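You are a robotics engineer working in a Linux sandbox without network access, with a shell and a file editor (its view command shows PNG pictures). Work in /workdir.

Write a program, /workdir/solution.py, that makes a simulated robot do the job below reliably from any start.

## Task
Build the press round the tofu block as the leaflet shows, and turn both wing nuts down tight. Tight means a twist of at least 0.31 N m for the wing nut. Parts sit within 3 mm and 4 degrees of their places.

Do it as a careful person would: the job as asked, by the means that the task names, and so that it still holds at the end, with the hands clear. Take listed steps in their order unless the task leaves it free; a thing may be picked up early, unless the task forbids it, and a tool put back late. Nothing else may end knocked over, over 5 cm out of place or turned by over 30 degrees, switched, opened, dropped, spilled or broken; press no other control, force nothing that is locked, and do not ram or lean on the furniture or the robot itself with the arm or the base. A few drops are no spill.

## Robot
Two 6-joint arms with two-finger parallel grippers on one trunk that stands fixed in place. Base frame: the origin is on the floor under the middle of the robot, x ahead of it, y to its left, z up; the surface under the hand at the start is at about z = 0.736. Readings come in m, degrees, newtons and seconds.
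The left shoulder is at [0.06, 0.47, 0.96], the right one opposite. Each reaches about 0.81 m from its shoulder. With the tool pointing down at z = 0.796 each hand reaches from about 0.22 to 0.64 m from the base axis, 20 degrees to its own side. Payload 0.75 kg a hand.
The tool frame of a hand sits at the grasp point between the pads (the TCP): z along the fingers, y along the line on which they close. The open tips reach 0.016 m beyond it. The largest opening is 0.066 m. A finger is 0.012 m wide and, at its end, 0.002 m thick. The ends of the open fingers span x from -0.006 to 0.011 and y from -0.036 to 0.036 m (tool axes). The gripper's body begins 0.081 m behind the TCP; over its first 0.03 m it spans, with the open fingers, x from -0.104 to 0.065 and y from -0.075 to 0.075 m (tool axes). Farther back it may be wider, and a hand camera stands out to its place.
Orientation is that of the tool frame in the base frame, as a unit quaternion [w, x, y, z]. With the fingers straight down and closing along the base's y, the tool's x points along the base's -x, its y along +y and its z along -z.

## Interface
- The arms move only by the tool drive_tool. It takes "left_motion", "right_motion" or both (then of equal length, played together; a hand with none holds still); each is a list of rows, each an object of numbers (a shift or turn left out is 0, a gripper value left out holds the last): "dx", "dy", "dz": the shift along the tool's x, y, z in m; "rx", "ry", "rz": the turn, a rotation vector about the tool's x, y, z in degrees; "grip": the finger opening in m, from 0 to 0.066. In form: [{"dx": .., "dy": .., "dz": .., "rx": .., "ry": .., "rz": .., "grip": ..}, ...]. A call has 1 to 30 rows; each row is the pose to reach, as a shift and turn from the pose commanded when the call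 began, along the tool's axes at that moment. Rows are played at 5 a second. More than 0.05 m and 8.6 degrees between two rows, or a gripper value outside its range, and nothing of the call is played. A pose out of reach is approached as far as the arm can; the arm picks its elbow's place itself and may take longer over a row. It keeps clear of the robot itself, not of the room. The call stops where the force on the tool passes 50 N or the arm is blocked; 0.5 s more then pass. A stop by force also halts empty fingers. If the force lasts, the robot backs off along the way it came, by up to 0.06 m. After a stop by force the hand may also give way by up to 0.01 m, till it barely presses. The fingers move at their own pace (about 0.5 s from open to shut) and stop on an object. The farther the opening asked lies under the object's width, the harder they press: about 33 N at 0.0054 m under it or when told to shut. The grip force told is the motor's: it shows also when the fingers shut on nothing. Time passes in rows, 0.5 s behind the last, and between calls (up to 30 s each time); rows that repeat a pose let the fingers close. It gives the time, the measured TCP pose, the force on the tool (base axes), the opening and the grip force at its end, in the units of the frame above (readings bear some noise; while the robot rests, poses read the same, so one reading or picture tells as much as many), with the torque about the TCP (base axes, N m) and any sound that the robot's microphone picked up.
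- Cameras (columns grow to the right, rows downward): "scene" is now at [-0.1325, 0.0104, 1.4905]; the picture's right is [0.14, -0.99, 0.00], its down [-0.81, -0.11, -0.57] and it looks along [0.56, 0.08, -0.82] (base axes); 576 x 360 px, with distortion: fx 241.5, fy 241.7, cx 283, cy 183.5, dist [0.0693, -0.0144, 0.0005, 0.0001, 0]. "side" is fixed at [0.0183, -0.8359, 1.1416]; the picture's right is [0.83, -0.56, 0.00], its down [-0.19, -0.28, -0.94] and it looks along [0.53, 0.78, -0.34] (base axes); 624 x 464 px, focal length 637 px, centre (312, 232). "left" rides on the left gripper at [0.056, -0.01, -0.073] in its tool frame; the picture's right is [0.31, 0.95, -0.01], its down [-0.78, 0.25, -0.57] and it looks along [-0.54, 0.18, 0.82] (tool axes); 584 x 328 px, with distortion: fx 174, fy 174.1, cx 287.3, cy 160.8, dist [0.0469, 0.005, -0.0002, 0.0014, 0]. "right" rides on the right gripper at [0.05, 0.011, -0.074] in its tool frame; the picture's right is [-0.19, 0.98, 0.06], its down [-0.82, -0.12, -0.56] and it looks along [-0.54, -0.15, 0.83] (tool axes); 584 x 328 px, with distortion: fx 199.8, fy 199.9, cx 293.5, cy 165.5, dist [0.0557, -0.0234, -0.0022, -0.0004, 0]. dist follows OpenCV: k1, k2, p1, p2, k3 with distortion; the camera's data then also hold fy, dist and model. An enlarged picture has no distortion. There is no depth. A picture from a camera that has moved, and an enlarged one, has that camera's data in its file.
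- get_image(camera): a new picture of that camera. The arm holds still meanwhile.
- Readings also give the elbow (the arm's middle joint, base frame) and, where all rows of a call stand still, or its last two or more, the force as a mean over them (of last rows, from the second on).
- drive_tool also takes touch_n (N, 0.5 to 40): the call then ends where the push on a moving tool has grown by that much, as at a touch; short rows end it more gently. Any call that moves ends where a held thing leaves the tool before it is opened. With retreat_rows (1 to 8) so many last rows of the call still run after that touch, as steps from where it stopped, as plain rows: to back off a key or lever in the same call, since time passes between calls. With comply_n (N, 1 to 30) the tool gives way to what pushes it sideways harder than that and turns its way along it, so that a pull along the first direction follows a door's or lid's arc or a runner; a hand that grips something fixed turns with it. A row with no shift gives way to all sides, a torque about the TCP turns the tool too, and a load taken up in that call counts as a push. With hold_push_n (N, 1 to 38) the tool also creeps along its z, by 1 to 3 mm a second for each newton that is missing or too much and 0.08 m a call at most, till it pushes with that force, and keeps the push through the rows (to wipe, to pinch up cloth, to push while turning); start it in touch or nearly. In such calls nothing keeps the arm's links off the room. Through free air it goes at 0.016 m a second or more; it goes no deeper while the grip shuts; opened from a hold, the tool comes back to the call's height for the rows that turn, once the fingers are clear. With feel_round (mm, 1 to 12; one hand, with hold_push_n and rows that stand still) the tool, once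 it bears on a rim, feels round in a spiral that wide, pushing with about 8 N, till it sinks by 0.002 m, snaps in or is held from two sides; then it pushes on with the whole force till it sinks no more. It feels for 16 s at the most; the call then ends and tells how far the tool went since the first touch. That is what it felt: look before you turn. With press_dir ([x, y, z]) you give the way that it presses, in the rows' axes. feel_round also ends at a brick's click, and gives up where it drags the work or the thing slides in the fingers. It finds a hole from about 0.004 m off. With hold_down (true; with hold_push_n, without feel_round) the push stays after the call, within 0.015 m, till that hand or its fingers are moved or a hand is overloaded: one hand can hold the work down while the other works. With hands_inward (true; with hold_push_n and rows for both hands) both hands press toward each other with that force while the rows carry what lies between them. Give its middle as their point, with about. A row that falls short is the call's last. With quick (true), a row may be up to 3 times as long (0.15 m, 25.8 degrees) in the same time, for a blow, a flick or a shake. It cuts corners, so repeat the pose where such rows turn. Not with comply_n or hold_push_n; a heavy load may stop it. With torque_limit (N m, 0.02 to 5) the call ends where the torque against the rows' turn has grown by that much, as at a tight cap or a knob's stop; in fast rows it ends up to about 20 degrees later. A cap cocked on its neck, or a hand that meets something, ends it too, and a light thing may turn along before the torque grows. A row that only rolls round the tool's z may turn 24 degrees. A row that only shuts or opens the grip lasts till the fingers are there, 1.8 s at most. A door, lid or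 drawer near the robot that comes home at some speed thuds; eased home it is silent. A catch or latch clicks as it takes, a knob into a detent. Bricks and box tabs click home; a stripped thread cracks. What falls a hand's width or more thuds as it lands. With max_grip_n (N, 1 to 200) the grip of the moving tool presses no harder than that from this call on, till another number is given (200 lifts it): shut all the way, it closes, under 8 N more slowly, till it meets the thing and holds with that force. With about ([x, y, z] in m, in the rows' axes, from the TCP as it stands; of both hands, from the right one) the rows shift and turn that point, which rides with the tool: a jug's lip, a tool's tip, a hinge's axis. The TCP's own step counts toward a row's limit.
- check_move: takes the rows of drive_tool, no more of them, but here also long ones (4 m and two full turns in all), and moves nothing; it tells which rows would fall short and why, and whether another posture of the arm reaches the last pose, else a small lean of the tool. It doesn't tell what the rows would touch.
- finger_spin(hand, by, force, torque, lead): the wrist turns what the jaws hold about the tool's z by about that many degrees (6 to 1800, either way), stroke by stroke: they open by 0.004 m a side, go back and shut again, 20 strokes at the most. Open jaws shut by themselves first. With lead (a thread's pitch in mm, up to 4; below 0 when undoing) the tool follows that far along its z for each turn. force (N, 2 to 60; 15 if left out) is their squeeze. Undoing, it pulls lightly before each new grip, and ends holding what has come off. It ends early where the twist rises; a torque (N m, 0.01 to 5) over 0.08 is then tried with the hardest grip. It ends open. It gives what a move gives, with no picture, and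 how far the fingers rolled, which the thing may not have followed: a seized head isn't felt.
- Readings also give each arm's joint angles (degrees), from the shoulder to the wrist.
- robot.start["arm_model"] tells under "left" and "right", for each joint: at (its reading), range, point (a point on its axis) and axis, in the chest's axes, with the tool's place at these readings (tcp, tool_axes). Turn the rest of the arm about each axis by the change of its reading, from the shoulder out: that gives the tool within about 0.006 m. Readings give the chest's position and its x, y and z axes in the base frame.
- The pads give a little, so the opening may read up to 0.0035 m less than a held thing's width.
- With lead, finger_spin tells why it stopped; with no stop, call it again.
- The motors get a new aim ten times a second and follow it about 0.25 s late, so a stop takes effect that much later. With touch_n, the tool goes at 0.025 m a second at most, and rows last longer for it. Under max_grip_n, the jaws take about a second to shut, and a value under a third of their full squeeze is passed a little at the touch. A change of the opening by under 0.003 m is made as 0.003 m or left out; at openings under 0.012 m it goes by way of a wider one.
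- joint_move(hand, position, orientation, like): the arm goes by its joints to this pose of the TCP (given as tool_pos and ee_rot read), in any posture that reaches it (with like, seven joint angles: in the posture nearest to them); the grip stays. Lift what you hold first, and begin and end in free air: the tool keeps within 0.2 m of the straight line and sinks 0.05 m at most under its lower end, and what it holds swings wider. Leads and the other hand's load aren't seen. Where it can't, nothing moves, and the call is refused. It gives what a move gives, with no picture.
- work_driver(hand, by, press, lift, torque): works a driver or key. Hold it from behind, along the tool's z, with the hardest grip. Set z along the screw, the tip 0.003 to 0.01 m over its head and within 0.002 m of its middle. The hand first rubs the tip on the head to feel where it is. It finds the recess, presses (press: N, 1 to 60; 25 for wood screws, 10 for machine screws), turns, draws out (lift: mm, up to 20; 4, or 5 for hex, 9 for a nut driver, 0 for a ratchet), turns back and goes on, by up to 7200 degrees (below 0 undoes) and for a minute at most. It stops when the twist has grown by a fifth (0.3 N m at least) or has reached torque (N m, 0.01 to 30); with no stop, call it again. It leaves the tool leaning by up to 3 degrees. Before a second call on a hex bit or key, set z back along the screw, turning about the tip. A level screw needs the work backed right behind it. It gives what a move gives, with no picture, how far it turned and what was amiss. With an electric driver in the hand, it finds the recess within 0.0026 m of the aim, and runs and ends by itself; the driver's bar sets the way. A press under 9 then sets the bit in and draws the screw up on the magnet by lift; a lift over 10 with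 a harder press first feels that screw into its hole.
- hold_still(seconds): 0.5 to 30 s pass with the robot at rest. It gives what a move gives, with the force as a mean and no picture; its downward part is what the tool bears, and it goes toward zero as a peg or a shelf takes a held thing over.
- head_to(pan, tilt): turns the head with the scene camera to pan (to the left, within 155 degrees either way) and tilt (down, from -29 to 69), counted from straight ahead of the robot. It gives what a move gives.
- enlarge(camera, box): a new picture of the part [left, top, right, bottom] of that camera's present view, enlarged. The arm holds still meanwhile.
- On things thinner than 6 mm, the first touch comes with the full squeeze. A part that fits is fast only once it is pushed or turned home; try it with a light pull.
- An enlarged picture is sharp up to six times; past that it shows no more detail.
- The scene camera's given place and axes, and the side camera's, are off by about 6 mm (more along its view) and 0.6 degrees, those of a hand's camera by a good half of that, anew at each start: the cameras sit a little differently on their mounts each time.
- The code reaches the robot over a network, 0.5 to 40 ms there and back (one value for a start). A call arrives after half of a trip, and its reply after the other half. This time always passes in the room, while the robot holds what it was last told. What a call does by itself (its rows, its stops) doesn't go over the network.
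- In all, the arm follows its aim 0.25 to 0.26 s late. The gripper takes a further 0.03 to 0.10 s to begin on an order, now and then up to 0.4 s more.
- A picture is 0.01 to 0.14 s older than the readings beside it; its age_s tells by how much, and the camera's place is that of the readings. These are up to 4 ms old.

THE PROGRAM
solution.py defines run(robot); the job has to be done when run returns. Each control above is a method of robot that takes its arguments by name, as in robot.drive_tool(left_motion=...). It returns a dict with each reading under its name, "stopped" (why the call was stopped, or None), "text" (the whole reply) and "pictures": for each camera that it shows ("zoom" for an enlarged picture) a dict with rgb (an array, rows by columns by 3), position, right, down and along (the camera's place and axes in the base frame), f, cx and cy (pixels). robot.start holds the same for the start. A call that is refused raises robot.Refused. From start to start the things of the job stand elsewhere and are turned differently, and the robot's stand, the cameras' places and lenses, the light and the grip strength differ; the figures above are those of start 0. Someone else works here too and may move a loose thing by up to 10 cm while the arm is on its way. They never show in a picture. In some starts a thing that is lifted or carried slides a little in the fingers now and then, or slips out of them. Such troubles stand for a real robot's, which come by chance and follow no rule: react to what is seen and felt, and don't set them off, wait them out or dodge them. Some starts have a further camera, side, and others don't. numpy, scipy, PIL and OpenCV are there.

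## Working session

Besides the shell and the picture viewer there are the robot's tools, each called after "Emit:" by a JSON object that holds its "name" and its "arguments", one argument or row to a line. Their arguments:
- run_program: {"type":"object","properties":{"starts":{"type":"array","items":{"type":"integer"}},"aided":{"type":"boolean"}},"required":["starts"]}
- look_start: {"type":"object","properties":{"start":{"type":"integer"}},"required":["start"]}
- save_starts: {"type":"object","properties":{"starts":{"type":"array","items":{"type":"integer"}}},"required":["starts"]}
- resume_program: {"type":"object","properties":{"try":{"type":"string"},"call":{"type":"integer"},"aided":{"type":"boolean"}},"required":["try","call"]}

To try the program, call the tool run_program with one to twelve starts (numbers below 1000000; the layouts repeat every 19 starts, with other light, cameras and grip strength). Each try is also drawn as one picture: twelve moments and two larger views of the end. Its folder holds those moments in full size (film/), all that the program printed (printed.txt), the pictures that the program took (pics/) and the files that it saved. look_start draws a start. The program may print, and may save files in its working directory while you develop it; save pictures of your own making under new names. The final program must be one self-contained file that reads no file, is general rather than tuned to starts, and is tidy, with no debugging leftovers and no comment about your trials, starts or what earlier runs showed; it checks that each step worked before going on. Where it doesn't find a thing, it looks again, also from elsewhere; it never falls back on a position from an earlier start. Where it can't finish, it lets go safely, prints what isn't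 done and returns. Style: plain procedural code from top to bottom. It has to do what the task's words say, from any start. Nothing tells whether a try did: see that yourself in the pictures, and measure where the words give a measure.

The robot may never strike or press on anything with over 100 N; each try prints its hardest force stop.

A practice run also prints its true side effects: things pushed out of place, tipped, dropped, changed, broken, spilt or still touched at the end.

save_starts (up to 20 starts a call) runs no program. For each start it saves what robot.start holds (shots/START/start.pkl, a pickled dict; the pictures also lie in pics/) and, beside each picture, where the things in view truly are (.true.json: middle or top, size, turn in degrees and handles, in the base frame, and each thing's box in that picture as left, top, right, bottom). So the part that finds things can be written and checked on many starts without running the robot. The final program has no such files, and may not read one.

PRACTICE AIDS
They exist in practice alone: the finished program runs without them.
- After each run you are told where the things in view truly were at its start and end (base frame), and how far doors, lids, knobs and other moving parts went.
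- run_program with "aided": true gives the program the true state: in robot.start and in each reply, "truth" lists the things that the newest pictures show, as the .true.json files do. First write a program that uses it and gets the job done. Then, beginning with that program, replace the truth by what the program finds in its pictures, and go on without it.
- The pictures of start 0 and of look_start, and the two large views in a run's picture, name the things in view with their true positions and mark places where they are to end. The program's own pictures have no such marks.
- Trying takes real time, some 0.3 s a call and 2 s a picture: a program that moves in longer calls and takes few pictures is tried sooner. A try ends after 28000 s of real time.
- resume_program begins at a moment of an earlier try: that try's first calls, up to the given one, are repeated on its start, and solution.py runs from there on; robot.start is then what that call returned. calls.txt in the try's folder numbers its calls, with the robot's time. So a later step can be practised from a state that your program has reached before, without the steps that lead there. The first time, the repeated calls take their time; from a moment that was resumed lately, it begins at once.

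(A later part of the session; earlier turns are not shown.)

```bash
cd /workdir && cat src/h_plan.py
```

```text
# ---------------------------------------------------------------- choosing grips and ways

# Ways to pinch a part, in mm: turns of the closing line, width, places along and across that line, heights of the
# fingertips, top of the faces.
PINCHES = {"tofu": [([0], 50, [0], (0, 10, 20, 32, 44), (12, 15, 22), 38)],
           "dish": [([90], 3, [71, 73.5], (0, 12, 24), (6, 7.5), 12), ([0], 3, [39, 41.5], (0, 28, 56), (6, 7.5), 12)],
           "narrow side": [([0], 12, [0], (0, 20, 40, 52), (7, 11), 20), ([90], 11.25, [79.4], (0,), (12.5, 14), 20)],
           "wide end": [([0], 12, [0], (0, 10, 20, 47), (26, 32), 40)],
           "wide side": [([0], 12, [0], (0, 20, 40, 52), (25, 30, 32), 40)],
           "narrow end": [([0], 12, [0], (0, 10, 20, 47), (7, 11), 20)],
           "plate": [([0], 24, [0], (0, 14, 27), (17, 22, 25), 33)],
           "bar": [([0], 28, [0], (0, 20, 45, 80, 108), (5, 9, 12), 18)],
           "collar": [(range(0, 180, 15), 21, [0], (0,), (4, 6), 10)],
           "nut": [([-20, 0, 20], 16, [0], (0,), (4, 6), 10), ([90], WING_SPAN, [0], (0,), (9,), 20),
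                   ([0], WING, [0], (15, 17), (11,), 19)]}
# Ways to pinch a part that has fallen over, from any side: closing line, width, and x, y and z of the middle.
FALLEN_PINCHES = {"tofu": [(Y, 50, (0,), 0, (20,)), (Z, 40, (0,), 10, (20,))],
                  "narrow side": [(X, 11.25, (79.4,), 0, (15, 16.5)), (Y, 12, (0, 40), 0, (4, 10)),
                                  (Z, 20, (0, 40), 0, (10,))],
                  "wide end": [(X, 11.25, (47.4,), 0, (3.5, 5, 35, 36.5)), (Y, 12, (0, 20), 0, (10, 30)),
                               (Z, 40, (0, 20), 0, (20,))],
                  "wide side": [(X, 11.25, (79.4,), 0, (3.5, 5, 35, 36.5)), (Y, 12, (0, 40), 0, (10, 30)),
                                (Z, 40, (0, 40), 0, (20,))],
                  "narrow end": [(Y, 12, (20,), 0, (10,)), (Z, 20, (18,), 0, (10,))],
                  "plate": [(Y, 55, (0, 20), 0, (6,)), (Y, 24, (0, 20), 0, (23,)), (Z, 12, (0, 20), 19, (6,))],
                  "bar": [(Y, 28, (0, 45), 0, (9,)), (Z, 18, (0, 45), 5, (9,))],
                  "collar": [(X, 21, (0,), 0, (5,)), (Z, 10, (0,), 0, (5,))],
                  "nut": [(X, WING_SPAN, (0,), 0, (11.5, 14))]}
# By how many degrees a part may lean when it is let go, and still come to stand.
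RIGHTING = {"tofu": 46, "narrow side": 12, "wide end": 7, "wide side": 7, "narrow end": 12, "plate": 55, "bar": 50,
            "collar": 50, "nut": 38}
TILTS, LEANS = (0, 12, 24, 34, 42, 48), (0, 7, 15, 22, 29, 36, 42)
SAFE_OFFSET = {"tofu": 12, "plate": 25}
FINGERTIP = np.r_[2.7, 0, TIP] * MM


def both_signs(values):
    return sorted({sign * value for value in values for sign in (-1, 1)})


def combinations(*choices):
    return np.array(list(itertools.product(*choices)), float).T


def pinch_poses(tips, spin, tilt, lean, flip):
    """Tool poses with the fingertips at these points, tilted about the closing line and leaning across it."""
    poses = np.tile(np.eye(4), (len(spin), 1, 1))
    poses[:, :3, :3] = (Rotation.from_euler("ZYX", np.c_[spin, 180 + tilt, lean] * DEG)
                        * Rotation.from_rotvec(np.outer(flip * DEG, Z))).as_matrix()
    poses[:, :3, 3] = tips
    return poses @ shift(-FINGERTIP)


def fallen(part):
    return part["pose"][2, 2] < 0.9


def slant_costs(tools, most=52):
    slant = np.arccos(np.clip(-tools[..., 2, 2], -1, 1)) / DEG
    return np.where(slant < most, 0.3 * (slant / 45) ** 2 + 2 * ramp(slant, 40, 52) ** 2, np.inf)


def upright_grips(part, spins, width, sides, places, heights, top):
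    """Grips from above on a standing part. A board that is pinched askew settles square."""
    kind, size, safe = part["kind"], part["shape"]["size"], SAFE_OFFSET.get(part["kind"], 45)
    side, place, tilt, lean, spin, height, flip = combinations(
        *(both_signs(values) for values in (sides, places, TILTS, LEANS if len(places) > 1 else (0,))),
        spins, heights, (0, 180))
    tips = Rotation.from_rotvec(np.outer(spin * DEG, Z)).apply(np.c_[place, side, height]) * size
    depth = top - height - width / 2 * abs(np.tan(lean * DEG)) * np.cos(tilt * DEG) + 5 * abs(np.sin(tilt * DEG))
    cost = (0.6 * (tilt / 45) ** 2 + (lean / 10) ** 2 + np.minimum((place / safe) ** 2, 1.5)
            + 0.4 * (abs(side) - sides[0]) + 0.05 * (height - heights[0])
            + np.where(depth > 1, 6 * ramp(depth, 6, 1) ** 2, np.inf))
    balanced = (abs(place) < 1.2 * safe) & (kind != "dish") & ((lean == 0) | (kind != "tofu"))
    coaxial = shift(X * FINGERTIP * (width == WING_SPAN))
    return dict(pose=pinch_poses(tips, spin, tilt, lean, flip) @ coaxial,
                settled=pinch_poses(tips, spin, tilt, lean * (width not in (BOARD, WING)), flip) @ coaxial,
                placing=(tilt == 0) & (width == WING_SPAN) if kind == "nut" else balanced & (abs(lean) < 10),
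                balanced=balanced, width=np.full(len(cost), width * size), depth=depth * size, cost=cost)


def fallen_grips(part, line, width, places, aside, heights):
    size = part["shape"]["size"]
    *middle, tilt, lean, beyond, flip = combinations(
        both_signs(places), both_signs([aside]), heights, range(0, 360, 5), [0] if line[0] else both_signs(LEANS[::2]),
        (0, 2, 4), (0, 180))
    poses = turn(np.cross(Y, line) * 90 * DEG) @ pinch_poses(0, 0 * tilt, tilt, lean, flip)
    poses[:, :3, 3] += (np.transpose(middle) + poses[:, :3, 2] * (beyond - width * abs(lean) / 120)[:, None]) * size
    cost = slant_costs(part["pose"] @ poses) + 0.1 * (4 - beyond) + abs(middle[0]) / 150 + (lean / 12) ** 2
    return dict(pose=poses, settled=poses, placing=cost < 0, balanced=lean == 0, width=np.full(len(cost), width * size),
                depth=np.full(len(cost), 0.01), cost=cost)


def grips_on(cell, part):
    """Poses of the tool in the part's frame, with their widths and costs. One that has failed before costs more."""
    pinches, maker = (FALLEN_PINCHES, fallen_grips) if fallen(part) else (PINCHES, upright_grips)
    families = [maker(part, *pinch) for pinch in pinches[part["kind"]]]
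    grips = {name: np.concatenate([family[name] for family in families]) for name in families[0]}
    return ranked(grips, sum(0.6 * (abs(grips["pose"] - pose).max((1, 2)) < 0.05)
                             for kind, pose in cell["failed grips"] if kind == part["kind"]))


def subset(grips, which):
    return {name: values[which] for name, values in grips.items()}


def ranked(grips, extra):
    """The grips with that much more cost, the cheapest first and without those that can't be."""
    costs = grips["cost"] + extra
    return subset(dict(grips, cost=costs), np.argsort(costs)[:np.isfinite(costs).sum()])


def obstacles(cell, *but):
    """What a hand has to keep clear of. Guards keep it well off the tofu's top and out from under the bar."""
    guards = [dict(shape=cell["shapes"][part["kind"] + " guard"], pose=part["pose"])
              for part in cell["built"] if part["kind"] in ("tofu", "bar") and not among(part, but)]
    return [body for body in cell["parts"] + cell["fixtures"] if not among(body, but)] + guards


def reach_costs(arm, poses):
    joints = joints_for(arm, poses)
    costs = (ramp(joints[..., 2], 55 * DEG, 26 * DEG) ** 2 + ramp(joints[..., 4], 35 * DEG, 14 * DEG) ** 2
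             + ramp(abs(joints[..., 5]), 150 * DEG, 168 * DEG) + 0.5 * ramp(joints[..., 1], 66 * DEG, 69 * DEG))
    return np.where(within_limits(joints), costs, np.inf)


def room_costs(arm, poses, openings, bodies, wanted):
    """What it costs that the hand has less than the wanted room; room under the fingertips counts threefold."""
    rooms = np.zeros(len(poses))
    for opening in np.unique(openings):
        own = poses[openings == opening]
        shape = gripper_shape(min(opening, OPEN), arm["mount"][:3, 3])
        room = gaps(shape, own, bodies, wanted)
        tight = (room > 0) & (room < wanted)
        room[tight] = np.minimum(3 * room[tight], gaps(shape, shift(Z * 4 * MM) @ own[tight], bodies, wanted))
        rooms[openings == opening] = np.minimum(room, 3 * (lowest(shape, own) - TABLE))
    return np.where(rooms > 0, 4 * ramp(rooms, wanted, 0) ** 2, np.inf)


def hand_costs(arm, poses, openings, bodies, wanted, hover=HOVER):
    """How hard it is for the arm to come down to these poses with the wanted room round its hand; inf if it can't."""
    costs = np.maximum(reach_costs(arm, poses), reach_costs(arm, shift(Z * hover) @ poses))
    reached = np.isfinite(costs)
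    costs[reached] += room_costs(arm, poses[reached], np.broadcast_to(openings, costs.shape)[reached], bodies, wanted)
    return costs


def openings_for(widths):
    return np.clip(widths + np.c_[[26, 16, 8]] * MM, 0.013, OPEN)


def pick_options(cell, arm, part, grips):
    """The grips by which the arm can take the part, each with its opening, the best first.

    Where there is no room inside the dish's rim otherwise, a finger may nudge the tofu aside.
    """
    poses, openings, choices = part["pose"] @ grips["pose"], openings_for(grips["width"]), [(0, obstacles(cell))]
    if part["kind"] == "dish":
        tofus = parts_of(cell, "tofu")
        cores = [dict(tofu, shape=cell["shapes"]["tofu core"]) for tofu in tofus]
        choices = [(0, obstacles(cell, part)), (3, obstacles(cell, part, *tofus) + cores)]
    costs = np.min([[extra + hand_costs(arm, poses, opening, bodies, 7 * MM) for opening in openings]
                    for extra, bodies in choices], 0)
    return ranked(dict(grips, opening=np.choose(costs.argmin(0), openings)), costs.min(0))


def place_costs(cell, arm, part, aims, tools, widths):
    """For each aim (a pose for the part, and how far above it must hover) and grip, how hard it is to get there."""
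    return np.array([hand_costs(arm, aim["pose"] @ tools, widths + 4 * MM, obstacles(cell, part), 5 * MM, aim["hover"])
                     for aim in aims])


def placing_grips(cell, arm, part, aims, grips):
    """The grips by which the arm can put the part in, the best first. It may swing a little between the fingers."""
    grips = subset(grips, grips["placing"])
    tools, firsts, same = np.unique(grips["settled"], axis=0, return_index=True, return_inverse=True)
    costs = [place_costs(cell, arm, part, aims, tools @ turn(Y * swing * DEG, FINGERTIP), grips["width"][firsts]).min(0)
             for swing in (0, -3, 3)]
    return ranked(grips, (costs[0] + np.isinf(costs[1:]).sum(0))[same.ravel()])


def rest_options(arm, part, tools, widths, slant=52):
    """Ways to leave the part on the table, and what each costs with each grip. Under 10, it comes to stand.

    A narrow end that lies flat can only be stood up by way of its end; what is upside down is first tipped over.
    """
    kind, shares = part["kind"], np.linspace(0, 1, 5)
    rests = [(0, RIGHTING[kind] * share + over, 1.5 * share ** 2)
             for share in shares for over in {0, -180 * (kind in REVERSIBLE)}]
    rests += [(90, 0, 10)] * (kind == "narrow end") + [(0, 90, 20), (0, 125, 30), (0, 140, 30)]
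    pitch, roll, cost = np.r_[rests, np.multiply(rests, [-1, -1, 1])].T
    poses = lying_poses(part["shape"], np.c_[np.zeros((len(cost), 4)), pitch, roll] * DEG)
    costs = [slant_costs(pose @ tools, slant) + room_costs(arm, pose @ tools, widths + 0.01, [], 7 * MM)
             for pose in poses]
    return poses, cost[:, None] + costs


def righting_grips(arm, part, grips):
    """The grips that bring a fallen part nearest to standing, the best first."""
    grips = subset(grips, grips["balanced"])
    costs = rest_options(arm, part, grips["pose"], grips["width"])[1].min(0)
    costs -= (costs + room_costs(arm, part["pose"] @ grips["pose"], grips["width"] + 0.01, [part], MM)).min(initial=99)
    return ranked(grips, np.where(costs < 6, costs.clip(0), np.inf))


def free_motions(cell, group, keep_clear=()):
    """Motions over the table that would leave these parts at a free spot."""
    origin = group[0]["pose"][:3, 3]
    places = np.mgrid[0.28:0.66:0.025, -0.55:0.56:0.025, 0:1].reshape(3, -1).T + Z * origin[2]
    turns = [turn(Z * yaw * DEG, origin) for yaw in range(-90, 91, 15)]
    places = places[np.linalg.norm(places - origin, axis=1) < (0.75 if group[0]["kind"] == "nut" else 0.3)]
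    motions = np.array([shift(place - origin) @ yaw for place in places for yaw in turns])
    for part in group:
        spots = motions @ part["pose"]
        far = (spots[:, 0, :3] @ part["shape"]["corners"].T).max(1) + spots[:, 0, 3]
        room = gaps(part["shape"], spots, obstacles(cell, *group) + list(keep_clear))
        motions = motions[(far < 0.68) & (room > 0.02)]
    return motions


def slide_track(origin, motions):
    """The motions on the way to these, for a slide in which the origin goes straight."""
    start = shift(origin)
    return np.array([[twist(whole * share, origin) for share in np.linspace(0, 1, 9)[1:]]
                     for whole in (difference(start, motion @ start) for motion in motions)]).reshape(-1, 8, 4, 4)


def staging_plan(cell, group, motions, onward):
    """The best way to give the parts one of these motions by the last of them; onward is what each motion costs."""
    best, part = dict(cost=np.inf), group[-1]
    origin, others = group[0]["pose"][:3, 3], obstacles(cell, *group)
    shifts = (motions @ np.r_[origin, 1])[:, :3] - origin
    costs = onward + 3 * np.linalg.norm(shifts, axis=1) + 0.5 * (1 - motions[:, 0, 0])
    good = np.argsort(costs)[:min(np.isfinite(costs).sum(), 600)]
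    tracks, costs = slide_track(origin, motions[good]) @ part["pose"], costs[good]
    room = gaps(part["shape"], tracks.reshape(-1, 4, 4), others).reshape(-1, 8)
    slides = room.min(1, initial=1) > min(8 * MM, gaps(part["shape"], [part["pose"]], others)[0])
    for arm in cell["arms"] if len(good) else []:
        options = pick_options(cell, arm, part, grips_on(cell, part))
        reaching = (subset(options, number) for number, tool in enumerate(options["settled"])
                    if np.isfinite(costs + reach_costs(arm, shift(Z * HOVER) @ tracks[:, -1] @ tool)).any())
        for grip in itertools.islice(reaching, 80):
            tools = tracks @ [between(grip["pose"], grip["settled"], share) for share in np.linspace(0, 1, 9)[1:]]
            totals = grip["cost"] + costs + np.where(slides, 0, 0.7 if grip["balanced"] else np.inf)
            few = np.argsort(totals + reach_costs(arm, tools[:, -1]))[:8]
            if totals[few].min() < best["cost"]:
                on_way = hand_costs(arm, tools[few].reshape(-1, 4, 4), grip["opening"], others, 7 * MM).reshape(-1, 8)
                sliding_too = slides[few] & (on_way.max(1) < on_way[:, -1] + 1 + grip["cost"])
                totals = grip["cost"] + costs[few] + np.where(
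                    sliding_too, on_way.max(1), on_way[:, -1] + (0.7 if grip["balanced"] else np.inf))
                if totals.min() < best["cost"]:
                    best = dict(cost=totals.min(), arm=arm, part=part, grip=grip, group=group,
                                slide=sliding_too[totals.argmin()], tools=tools[few[totals.argmin()]],
                                spot=tracks[few[totals.argmin()], -1])
    return best


def with_dish(cell, part):
    """The part, and its dish if it lies on one."""
    return [part] + [dish for dish in parts_of(cell, "dish")
                     if part["kind"] == "tofu" and length(centre_of(dish) - centre_of(part)) < 0.04]


def retake_costs(arm, part, grips, motions, others):
    """For each motion of the part, how hard it would be afterwards to take it by the best of these grips."""
    result = np.full(len(motions), np.inf)
    for number in range(min(len(grips["cost"]), 12)):
        tool, openings = part["pose"] @ grips["pose"][number], openings_for(grips["width"][number])[:, 0]
        cost = grips["cost"][number] + room_costs(arm, np.array([tool] * 3), openings, [part], 7 * MM).min()
        open_yet = result > cost + reach_costs(arm, motions @ tool) + 0.3
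        result[open_yet] = np.minimum(result[open_yet],
                                      cost + hand_costs(arm, motions[open_yet] @ tool, openings[0], others, 0.015))
    return result


def plan_transfer(cell, part, aims):
    """How to take the part: to one of its aims or to stand it up, or first to a spot where it can be gripped better."""
    group, grips = with_dish(cell, part), grips_on(cell, part)
    placings = [(arm, righting_grips(arm, part, grips) if fallen(part) else placing_grips(cell, arm, part, aims, grips))
                for arm in cell["arms"]]
    plans = [dict(cost=np.inf)]
    for arm, placing in placings:
        options = pick_options(cell, arm, part, placing)
        plans += [dict(cost=cost, arm=arm, part=part, grip=subset(options, 0)) for cost in options["cost"][:1]]
    detour = 2 if part["kind"] == "tofu" else 1.2
    if cheapest(plans)["cost"] > detour:
        motions = free_motions(cell, group)
        onward = [retake_costs(arm, part, placing, motions, obstacles(cell, *group)) for arm, placing in placings]
        plans.append(staging_plan(cell, group, motions, detour + np.min(onward, 0)))
        if cheapest(plans)["cost"] > 8:
            above = motions @ shift(part["pose"][:3, 3] + Z * HOVER) @ turn(Y * np.pi)
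            onward = np.min([reach_costs(arm, above) for arm in cell["arms"]], 0)
            onward[np.linalg.norm((above - part["pose"])[:, :2, 3], axis=1) < 0.05] = np.inf
            plans.append(staging_plan(cell, group, motions, 8 + onward))
            plans += [drag_plan(cell, part)] if part["kind"] != "tofu" else []
    return cheapest(plans)


def touch_poses(arm, spot, beyond):
    """Tool poses, reaching out from the shoulder, in which the shut fingers lie on that spot and so many mm beyond."""
    bearing = np.arctan2(*(spot - arm["shoulder"])[1::-1]) / DEG
    spin, tilt, flip = combinations(bearing + np.r_[-25, 0, 25], (10, 18, 25, 32, 39, 45, 52, 58), (0, 180))
    poses = pinch_poses(spot, spin, -tilt, 0 * tilt, flip) @ shift(Z * beyond * MM)
    poses[:, :3, 3] += poses[:, :3, 0] * np.where(poses[:, 2:3, 0] > 0, 5 + 0.37 * beyond, -5 - 0.2 * beyond) * MM
    return poses


def drag_plan(cell, part):
    """How to draw a part nearer without tipping it, with the shut fingers laid over a far edge of its top."""
    plans, others, shape = [], obstacles(cell, part), part["shape"]
    normals = unit(shape["face1"] + shape["face2"]) @ part["pose"][:3, :3].T
    edges = carry_points(part["pose"], shape["core"]) + shape["radius"][:, None] * normals
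    feet = edges[edges[:, 2] < edges[:, 2].min() + MM]
    for arm in cell["arms"]:
        inward = unit((arm["shoulder"] - centre_of(part)) * [1, 1, 0])
        steadiness = ((feet @ inward).max() - edges @ inward) / (edges[:, 2] - feet[0, 2] + 2 * MM)
        merits = normals @ (Z - inward) * (shape["trust"] == 1) * ramp(steadiness, 0.3, 1.1)
        spots = edges[merits >= 0.93 * merits.max()]
        for spot, aside in itertools.product(spots[len(spots) // 28::len(spots) // 14 + 1], (-30, 0, 30)):
            tools = touch_poses(arm, spot, 9)
            motion = shift(carry_points(turn(Z * aside * DEG), 0.06 * inward))
            costs = (hand_costs(arm, shift(Z * 6 * MM) @ tools, 0.0, others + [part], 4 * MM, 0.01)
                     + hand_costs(arm, motion @ tools, 0.0, others, 7 * MM, 0.015)) / 2
            costs += 9 + 3 * tools[:, 2, 2] + 0.3 * tools[:, 2, 0] + abs(aside) / 40
            costs += 4 * ramp(gaps(shape, [motion @ part["pose"]], others), 0.015, 0)
            plans.append(dict(cost=costs.min(), arm=arm, part=part, tool=tools[costs.argmin()], drag=motion))
    return cheapest(plans)


def cheapest(plans):
    return min(plans, key=lambda plan: plan["cost"], default=dict(cost=np.inf))


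def raised(arm, joints, level):
    """The joints with the tool lifted to that height over the table, drawn in where the reach needs it."""
    pose = shift(Z * max(0, TABLE + level - true_pose(arm, joints)[2, 3])) @ arm_frames(arm, joints)[-1]
    wrist = carry_points(pose, -HAND * Z) - arm["shoulder"]
    excess = max(0, length(wrist[:2]) - np.sqrt(0.601 ** 2 - wrist[2] ** 2))
    return np.clip(solve_joints(arm, shift(-unit(wrist * [1, 1, 0]) * excess) @ pose), LOWEST, HIGHEST)


def clear_path(cell, arm, goal):
    """The lowest way to these joints on which the hand and its load keep clear of everything."""
    hand = gripper_shape(max(arm["opening"], arm["grip"]), arm["mount"][:3, 3])
    loads = [(hand, np.eye(4))] + ([(arm["held"]["shape"], arm["hold"])] if arm["held"] else [])
    bodies = obstacles(cell, arm["held"])
    for level in np.arange(0.03, 0.31, 0.03):
        path = [raised(arm, arm["joints"], level), raised(arm, goal, level), goal]
        poses = np.array([true_pose(arm, joints) for joints in np.linspace(path[0], path[1], 30)])
        if all(min(gaps(shape, poses @ hold, bodies).min(), lowest(shape, poses @ hold).min() - TABLE) > 0.014
               for shape, hold in loads):
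            break
    return path


def travel(cell, arm, goal):
    follow(cell, [(arm, clear_path(cell, arm, goal))], 0.02 if arm["held"] else 0.03)
    forget_error(arm, LOCAL)


def parked_joints(arm):
    return solve_joints(arm, shift((0.26, 0.62 * np.sign(arm["shoulder"][1]), TABLE + 0.28)) @ turn(Y * np.pi))


def park(cell, *but):
    """Takes the arms out of the head's view and out of each other's way. If one is barred, the other goes first."""
    for arm in cell["arms"]:
        if not among(arm, but) and length(arm["joints"] - parked_joints(arm)) > 10 * DEG:
            try:
                travel(cell, arm, parked_joints(arm))
            except Failed:
                park(cell, *but, arm)
                travel(cell, arm, parked_joints(arm))
```

```bash
cd /workdir && cat src/g_look.py
```

```text
# ---------------------------------------------------------------- looking

PART_COUNTS = {"tofu": 1, "wide side": 2, "plate": 1, "narrow side": 2, "bar": 1, "wide end": 2, "narrow end": 2,
               "collar": 2, "nut": 2}
REVERSIBLE = ("tofu", "wide side", "wide end", "bar", "collar")
UPPER_ARM_SHAPE, FOREARM_SHAPE = box_shape((-35, -45, 0), (95, 45, 335)), box_shape((-32, -35, -310), (32, 35, 25))


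def hand_body(arm, margin=1.5 * MM):
    return dict(shape=gripper_shape(arm["opening"], arm["mount"][:3, 3]), pose=hand_pose(arm), margin=margin)


def finger_body(arm):
    body = hand_body(arm, 0.8 * MM)
    body["shape"]["solids"] = body["shape"]["solids"][:4]
    return body


def arm_bodies(cell):
    bodies = []
    for arm in cell["arms"]:
        frames = twist(arm["error"][WHOLE], MIDDLE) @ arm_frames(arm, arm["joints"])
        bodies += [hand_body(arm, 3 * MM), dict(shape=UPPER_ARM_SHAPE, pose=frames[1]),
                   dict(shape=FOREARM_SHAPE, pose=frames[3])]
    return bodies


def enlarged(cell, name, pose, points):
    """An enlarged picture in which that camera, at that pose, shows these points."""
    picture = cell["robot"].start["pictures"][name]
    whole = np.array(picture["rgb"].shape[1::-1])
    pixels = project(dict(pose=pose, f=picture["f"], centre=(picture["cx"], picture["cy"])), points)[0]
    size = whole * np.clip((np.ptp(pixels, axis=0) / whole).max(), 1 / 6, 0.98)
    corner = np.clip((pixels.min(0) + pixels.max(0) - size) / 2, 0, whole - size)
    return cell["robot"].enlarge(camera=name, box=np.r_[corner, corner + size].astype(int).tolist())["pictures"]["zoom"]


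def scene_view(cell, points):
    pose = cell["scene"]["pose"]
    picture = enlarged(cell, "scene", pose, points)
    return make_view(picture, cell["scene"]["grey"], pose, arm_bodies(cell), cell["parts"])


def hand_view(cell, arm, points=None):
    side, pose = arm["side"], hand_pose(arm) @ arm["mount"]
    if points is None:
        picture = cell["robot"].get_image(camera=side)["pictures"][side]
    else:
        picture = enlarged(cell, side, pose, points)
    return dict(make_view(picture, arm["grey"], pose, [finger_body(arm)], cell["parts"]), joints=arm["joints"])


def table_views(cell):
    return [scene_view(cell, box_corners((NEAR, y - 0.3, TABLE), (FAR, y + 0.3, TABLE + 0.03))) for y in (-0.3, 0, 0.3)]


def fit_hand(arm, own_views, other_views, bodies, freedoms, others=()):
    """A fit in which the hand may be elsewhere than thought. Gives the tool's pose and the doubt about it."""
    joints = own_views[0]["joints"]
    tool = dict(pose=true_pose(arm, joints))
    riders = [tool] + [body for body in bodies if body is arm["held"]]
    for view in own_views:
        view["pose"], view["hiding"][0]["pose"] = tool["pose"] @ arm["mount"], tool["pose"]
        riders += [view, view["hiding"][0]]
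    effects = error_effects(arm, joints)
    free = freedom(riders, tool["pose"][:3, 3], effects @ arm["doubt"] @ effects.T)
    fit(own_views + other_views, bodies, [free] + freedoms, others)
    return tool["pose"], free["doubt"]


def resize(cell, size):
    cell.update(size=size, shapes=part_shapes(size))
    for part in cell["parts"]:
        part["shape"] = cell["shapes"][part["kind"]]


def find_base(cell, views):
    """Finds the base; how far off it seems tells the size of all the parts."""
    eye = cell["scene"]["pose"][:3, 3]
    found = []
    for size in np.arange(0.93, 1.14, 0.05) * MM:
        for base in search(views[1:2], part_shapes(size)["base"], 0, [], 1):
            fit(views, [base], [freedom([base], base["pose"][:3, 3], [0.02, 0.01, 0.02, 0, 0, DEG])])
            factor = (eye[2] - TABLE) / (eye[2] - base["pose"][2, 3])
            base["pose"][:3, 3] = eye + (base["pose"][:3, 3] - eye) * factor
            found.append(dict(base, kind="base", size=size * factor))
    cell["base"] = max(found, key=lambda base: base["match"], default=dict(match=0))
    if cell["base"]["match"] < 0.7:
        raise Failed("the base was not found")
    cell["parts"] = [cell["base"]]
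    resize(cell, cell["base"]["size"])


def missing_kinds(cell):
    return [kind for kind, count in PART_COUNTS.items() for _ in range(count - len(parts_of(cell, kind)))]


def standing_height(kind):
    return DISH_FLOOR * MM if kind == "tofu" else 0


def find_standing_parts(cell, views):
    for kind in missing_kinds(cell):
        found = search(views, cell["shapes"][kind], standing_height(kind), cell["parts"], 6)
        if found and found[0]["match"] > 0.86:
            cell["parts"].append(dict(found[0], kind=kind))
        if not found or found[0]["match"] < 0.9: print('  search', kind, [('%.2f' % f['match'], (f['pose'][:3, 3] / MM).round()) for f in found[:2]])  # DEV


def find_dish(cell, near):
    """Finds the dish and its size near that pose by its edges and blue area, unless it shows better where it was."""
    known = parts_of(cell, "dish")
    cell["parts"] = [part for part in cell["parts"] if not among(part, known)]
    pose = level_pose(np.r_[near[:2, 3], TABLE], yaw_of(near))
    view = scene_view(cell, pose[:3, 3] + Z * 0.02 + ring_ways(8) * 0.11)
    dishes = [dict(kind="dish", shape=finished(dish_shape(), size), pose=pose)
              for size in np.arange(0.91, 1.14, 0.02) * MM]
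    for dish in dishes:
        fit([view], [dish], [sliding(dish, 8 * MM, 5 * DEG)], cell["parts"])
    print('  dish', [round(d['match'], 2) for d in known + dishes])
    blue = (view["paints"][..., BLUE] - 0.65) * ~covered_by(view, cell["parts"])
    best = max(known + dishes, key=lambda dish: dish["match"] * max(blue[covered_by(view, [dish])].sum(), 1))
    best.update({"home": dish["home"] for dish in known if "home" in dish})
    cell["parts"].append(best)


def parts_of(cell, kind):
    return [part for part in cell["parts"] if part["kind"] == kind]


def forget_part(cell, part):
    cell["parts"] = [other for other in cell["parts"] if other is not part]


def press_parts(cell):
    return [cell["base"]] + cell["built"]


def frame_parts(cell):
    """The boards and the plate, which can slide on the base together."""
    return cell["built"][1:10]


def loose_parts(cell):
    return [part for part in cell["parts"] if not among(part, press_parts(cell))]


def covered(cell, part):
    """Whether the part lies so deep under the plate that too little of it shows to measure it."""
    return part["kind"] in ("tofu", "narrow side") and not free_places(cell, "plate")


def lookout_joints(arm):
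    """High poses from which a hand's camera sees its side of the table."""
    side = np.sign(arm["shoulder"][1])
    poses = []
    for x, y, tilt, aside, spin in ((0.42, 0.33, 0, 0, -130), (0.58, 0.33, 15, 15, -60), (0.52, 0.18, 20, -20, 0),
                                    (0.42, 0.08, 25, 15, 70), (0.36, 0.17, 0, -10, 140)):
        bearing = np.arctan2(side * y - arm["shoulder"][1], x - arm["shoulder"][0])
        poses.append(level_pose((x, side * y, TABLE + 0.21), bearing) @ turn(np.r_[aside, -tilt, 0] * DEG)
                     @ turn(Y * np.pi) @ turn(-Z * side * spin * DEG))
    return joints_for(arm, np.array(poses))


def relearn(arm, sightings, stretch):
    forget_error(arm, slice(None))
    forget_error(arm, STRETCH, stretch)
    for view, free in sightings:
        tool = view["pose"] @ inverse(arm["mount"])
        learn_error(arm, view["joints"], tool, free["doubt"])
        forget_error(arm, LOCAL)


def find_mount(arm, views):
    """Finds where the hand's camera truly sits by the outline of the fingers; their dark inner edges are evened out."""
    darkest = np.float32([0.48, -np.inf, -np.inf])
    on_tool = [dict(view, pose=arm["mount"], hiding=[], tones=np.maximum(view["tones"], darkest)) for view in views]
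    fingers = dict(finger_body(arm), pose=np.eye(4), margin=0)
    fit(on_tool, [fingers], [freedom(on_tool, arm["mount"][:3, 3], [3.5 * MM] * 3 + [0.25 * DEG] * 3)])
    if fingers["match"] < 0.35:
        raise Failed(f"the {arm['side']} hand's camera does not show its fingers")
    arm["mount"] = on_tool[0]["pose"]


def calibrate(cell, scene_views):
    """Finds where the cameras truly sit, how the arms err, and how large the parts truly are."""
    parts, sightings = cell["parts"], []
    for arm in cell["arms"]:
        views = []
        for joints in lookout_joints(arm):
            follow(cell, [(arm, [joints])], 0.045)
            views.append(hand_view(cell, arm))
        park(cell)
        find_mount(arm, views)
        good = []
        for least, view in itertools.product((0.7, 0.55, 0.45), views):
            if not among(view, good):
                tool, doubt = fit_hand(arm, [view], [], parts, [])
                if view["match"] > least:
                    learn_error(arm, view["joints"], tool, doubt)
                    forget_error(arm, LOCAL, 4)
                    good.append(view)
        if len(good) < 3:
            raise Failed(f"the {arm['side']} hand's camera did not find the parts")
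        sightings.append([(view, freedom([view] + view["hiding"], view["hiding"][0]["pose"][:3, 3],
                                         [2 * MM] * 3 + [0.5 * DEG] * 3)) for view in good])
    head = freedom(scene_views + [cell["scene"]], cell["base"]["pose"][:3, 3], [2 * MM] * 3 + [0.6 * DEG] * 3)
    hands = [free for own in sightings for _, free in own]
    fit(scene_views + [view for own in sightings for view, _ in own], parts,
        [head] + hands + [sliding(part, 2 * MM, 2 * DEG) for part in parts[1:]], rounds=4, guess=False)
    for arm, own in zip(cell["arms"], sightings):
        relearn(arm, own, 1)
    factor = 1 / (1 + np.mean([arm["error"][STRETCH] for arm in cell["arms"]]))
    for thing in parts + scene_views + [cell["scene"]] + [view for own in sightings for view, _ in own]:
        thing["pose"] = stretched(thing["pose"], factor)
    resize(cell, cell["size"] * factor)
    for arm, own in zip(cell["arms"], sightings):
        relearn(arm, own, 0.2)


def survey(cell, pan):
    """Finds the parts and gets to know the robot's errors, with the head turned so many degrees to the left."""
    robot = cell["robot"]
    for arm in cell["arms"]:
        forget_error(arm, slice(None))
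        take_command(cell, arm)
    follow(cell, [(arm, [parked_joints(arm)]) for arm in cell["arms"]], 0.045)
    robot.head_to(pan=pan, tilt=50)
    picture = robot.get_image(camera="scene")["pictures"]["scene"]
    cell.update(parts=[], scene=dict(pose=camera_pose(picture), grey=table_grey(picture)))
    views = table_views(cell)
    find_base(cell, views)
    find_standing_parts(cell, views)
    calibrate(cell, views)
    robot_frame = twist(np.mean([arm["error"][WHOLE] for arm in cell["arms"]], 0), MIDDLE)
    cell["front"] = carry_points(robot_frame, (0.225, 0, TABLE)) * [1, 1, 0] + Z * TABLE
    cell["fixtures"] = [dict(shape=box_shape((-400, -700, 0), corner), pose=shift(cell["front"]))
                        for corner in ((5, 700, 15), (-44, 700, 140))]
    review(cell)


def set_poses(bodies, poses):
    for body, pose in zip(bodies, poses):
        body["pose"] = pose


def wider_and_wider(members):
    """Yields how widely to search. A long part is also tried farther along, since its long edges suit anywhere."""
    yield from (1, 4)
    for slide in (-0.035, 0.035) * int(members[0]["shape"]["span"] > 0.04):
        motion = shift(slide * members[0]["pose"][:3, 0])
        set_poses(members, [motion @ member["pose"] for member in members])
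        yield 4


def look(cell, arm, target, spread, axes=np.eye(3), about=None):
    """Fits the hand, the target and the parts round it to new pictures. Tells whether the target was there.

    spread is how far the target is likely to have shifted and turned, along these axes and about that point.
    """
    middle, base = centre_of(target), cell["base"]
    radius = max(target["shape"]["span"] + 0.03, 0.06)
    frame = middle + ring_ways(8) * radius
    own = [hand_view(cell, arm)] + ([hand_view(cell, arm, middle + ring_ways(8) * 0.045)] if radius < 0.07 else [])
    scene = scene_view(cell, np.r_[frame + Z * 0.02, frame - Z * 0.06])
    near = [part for part in cell["parts"] if length(centre_of(part) - middle) < 0.15 + part["shape"]["span"]]
    press, before = press_parts(cell), [part["pose"] for part in cell["parts"]]
    best, members = dict(match=0.62, poses=before), press if target is base else [target]
    for factor in wider_and_wider(members):
        freedoms = [sliding(part, 0.5 * MM, 0.4 * DEG) for part in near
                    if not (among(part, [target, base]) or covered(cell, part))]
        if target is not base:
            freedoms += [freedom(group, base["pose"][:3, 3], share * np.r_[1.5 * MM, 1.5 * MM, 0, 0, 0, 0.6 * DEG])
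                         for group, share in ((press, factor), (frame_parts(cell), 0.5)) if group]
        freedoms.append(freedom(members, middle if about is None else about, factor * np.array(spread), axes))
        hand = fit_hand(arm, own, [scene], near, freedoms, [part for part in cell["parts"] if not among(part, near)])
        margin = 0.05 if factor == 1 else 0.03 + 5 / max(target["seen"], 1)
        if target["seen"] > 12 and target["match"] > best["match"] + margin:
            best = dict(match=target["match"], hand=hand, poses=[
                part["pose"] if part["match"] > 0.6 or among(part, press) else pose
                for part, pose in zip(cell["parts"], before)])
        set_poses(cell["parts"], before)
        if best["match"] > 0.88:
            break
    set_poses(cell["parts"], best["poses"])
    target["match"] = best["match"]
    if "hand" in best:
        learn_error(arm, arm["joints"], *best["hand"])
    return "hand" in best


def refit(cell, views, members, far, angle):
    """Fits parts that slide together, widening the search where needed. Tells whether the first of them was there."""
    lead, before = members[0], [part["pose"] for part in members]
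    best = dict(match=0.7, poses=before)
    for factor in wider_and_wider(members):
        fit(views, members, [freedom(members, lead["pose"][:3, 3], factor * np.r_[far, far, 0, 0, 0, angle])],
            [part for part in cell["parts"] if not among(part, members)])
        if lead["match"] > best["match"] + 0.05 or lead["seen"] < 8:
            best = dict(match=lead["match"], poses=[part["pose"] for part in members])
        set_poses(members, before)
        if best["match"] > 0.9:
            break
    set_poses(members, best["poses"])
    lead["match"] = best["match"]
    return best["poses"] is not before


def refit_press(cell, views):
    """Fits the press as a whole and, if that suits it badly, base and frame apart. Tells whether it was there."""
    if refit(cell, views, press_parts(cell), 2 * MM, 1.5 * DEG) and cell["base"]["match"] > 0.85:
        return True
    print('  BASE APART', cell["base"]["match"])
    if frame_parts(cell):
        refit(cell, views, frame_parts(cell)[::-1], 2 * MM, 1.5 * DEG)
    return refit(cell, views, [cell["base"]], 2 * MM, 1.5 * DEG)


def find_press_again(cell, views):
    base, press = cell["base"], press_parts(cell)
    for found in search(views, base["shape"], 0, loose_parts(cell), 4):
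        motion = turned_like(found["pose"], base["pose"]) @ inverse(base["pose"])
        set_poses(press, [motion @ part["pose"] for part in press])
        if refit_press(cell, views):
            return
    raise Failed("the base was not found")


def viewpoints(cell, arm, spot, count):
    """Joints for poses, well apart, in which the hand points at the spot from some way off and has a free view."""
    poses = pinch_poses(spot, *combinations(range(0, 360, 30), (20, 38, 55), [0], (0, 90, 180, 270))) @ shift(-Z * 0.2)
    hidden = first_hits(spot, (poses @ arm["mount"])[:, :3, 3], cell["parts"])[0] < 1
    costs = hand_costs(arm, poses, OPEN, obstacles(cell), 0.03) + 2 * poses[:, 2, 2] + 5 * hidden
    costs[poses[:, 0, 3] - HAND * poses[:, 0, 2] < 0.2] = np.inf
    chosen = []
    while len(chosen) < count and np.isfinite(costs.min()):
        chosen.append(poses[costs.argmin()])
        costs += 6 * ramp(np.linalg.norm((poses - chosen[-1])[:, :3, 3], axis=1), 0.2, 0)
    return [joints_for(arm, pose) for pose in chosen]


def views_round(cell, arm, spot, radius, count):
    """Views of all within the radius of that spot, by the hand's camera from so many sides."""
    park(cell, arm)
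    arm["grip"], views = OPEN, []
    for joints in viewpoints(cell, arm, spot, count):
        travel(cell, arm, joints)
        view = hand_view(cell, arm)
        tool, doubt = fit_hand(arm, [view], [], cell["parts"], [])
        if view["match"] > 0.7:
            learn_error(arm, arm["joints"], tool, doubt)
        views.append(hand_view(cell, arm, spot + ring_ways(8) * radius))
    return views


def sweep_views(cell, arm):
    """Views by the hand's camera that cover its side of the table."""
    side = np.sign(arm["shoulder"][1])
    return [view for x, y in ((0.52, 0.06), (0.62, 0.35), (0.38, 0.48), (0.34, 0.2))
            for view in views_round(cell, arm, np.r_[x, side * y, TABLE + 0.01], 0.25, 1)]


def with_changes(cell, view):
    return dict(view, changed=changed_pixels(view, cell["press view"])) if "press view" in cell else view


def likely_spots(cell, shape, views, checked):
    """Up to three new points on the table where the views seem to show this shape, standing or lying.

    Far ones count less, since the leaflet there has pictures of the parts.
    """
    guesses = [guess for view in views for roll in (0, 90 * DEG)
               for guess in level_guesses(view, shape, 0, roll, cell["parts"])]
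    spots = []
    for _, pose in sorted(guesses, key=lambda guess: 0.4 * ramp(guess[1][0, 3], 0.74, 0.79) - guess[0]):
        spot = centre_of(dict(shape=shape, pose=pose))
        if all(length(spot - other) > 0.7 * shape["span"] + 0.015 for other in spots + checked):
            spots.append(spot)
    return spots[:3]


def plainest_pose(kind, shape, pose):
    """Of the poses that look alike, the most upright one; a collar's x is level."""
    if kind in REVERSIBLE and pose[2, 2] < 0:
        pose = pose @ turn(X * np.pi, Z * shape["top"] / 2)
    if kind == "collar":
        pose = pose @ turn(Z * np.arctan2(-pose[2, 0], pose[2, 1]))
    standing = level_pose(np.r_[centre_of(dict(shape=shape, pose=pose))[:2], TABLE], yaw_of(pose))
    return standing if abs(carry_points(standing - pose, shape["corners"])).max() < 2 * MM else pose


def find_near(cell, kind, spot):
    """Looks at that spot from several sides for a part that may lie anyhow. Tells whether it was there."""
    shape, known = cell["shapes"][kind], cell["parts"]
    radius = shape["span"] + 0.05
    park(cell)
    views = [with_changes(cell, scene_view(cell, spot + ring_ways(8) * radius))]
    views += views_round(cell, cell["arms"][int(spot[1] < 0)], spot, radius, 3)
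    found = tumbled_search(views, shape, spot, known) + search(views, shape, standing_height(kind), known, 3)
    for part in sorted(found, key=lambda part: -part["merit"]):
        print('  near', kind, '%.2f/%d' % (part["match"], part["seen"]), (centre_of(part) - Z * TABLE) / MM, Rotation.from_matrix(part["pose"][:3, :3]).as_euler('ZYX') / DEG) if part["merit"] == max(p["merit"] for p in found) else None
        room = gaps(shape, [part["pose"]], [other for other in known if other["kind"] != "dish"])[0]
        if part["match"] > 0.75 and part["seen"] > 30 and room > -4 * MM:
            cell["parts"].append(dict(part, kind=kind, pose=plainest_pose(kind, shape, part["pose"])))
            return True
    return False


def find_lost(cell, kind):
    """Looks for a part with the head's camera, and then with each hand's."""
    checked = []
    for arm in [None] + cell["arms"]:
        park(cell)
        views = sweep_views(cell, arm) if arm else [with_changes(cell, view) for view in table_views(cell)]
        spots = likely_spots(cell, cell["shapes"][kind], views, checked)
        if any(find_near(cell, kind, spot) for spot in spots):
            break
        checked += spots
    park(cell)


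def review(cell):
    """Looks over the table with the arms away, and finds again whatever is not where it was thought to be."""
    park(cell)
    views, press = table_views(cell), press_parts(cell)
    if not refit_press(cell, views):
        find_press_again(cell, views)
    loose = loose_parts(cell)  # DEV
    before = [part["pose"] for part in loose]  # DEV
    cell["parts"] = press + [part for part in loose_parts(cell)
                             if refit(cell, views, [part], 3 * MM, 3 * DEG) or part["kind"] == "dish"]
    print('  review', *['%s %.2f %s%s' % (p['kind'], p['match'], (difference(b, p['pose']) / U6)[[0, 1, 5]], '' if among(p, cell['parts']) else ' LOST') for p, b in zip(loose, before) if p['match'] < .88 or length(difference(b, p['pose'])[:3]) > 1.5 * MM])
    dish_known = parts_of(cell, "tofu") and parts_of(cell, "dish")
    for kind in missing_kinds(cell):
        find_lost(cell, kind)
    if parts_of(cell, "tofu") and not dish_known:
        find_dish(cell, parts_of(cell, "tofu")[0]["pose"])
```

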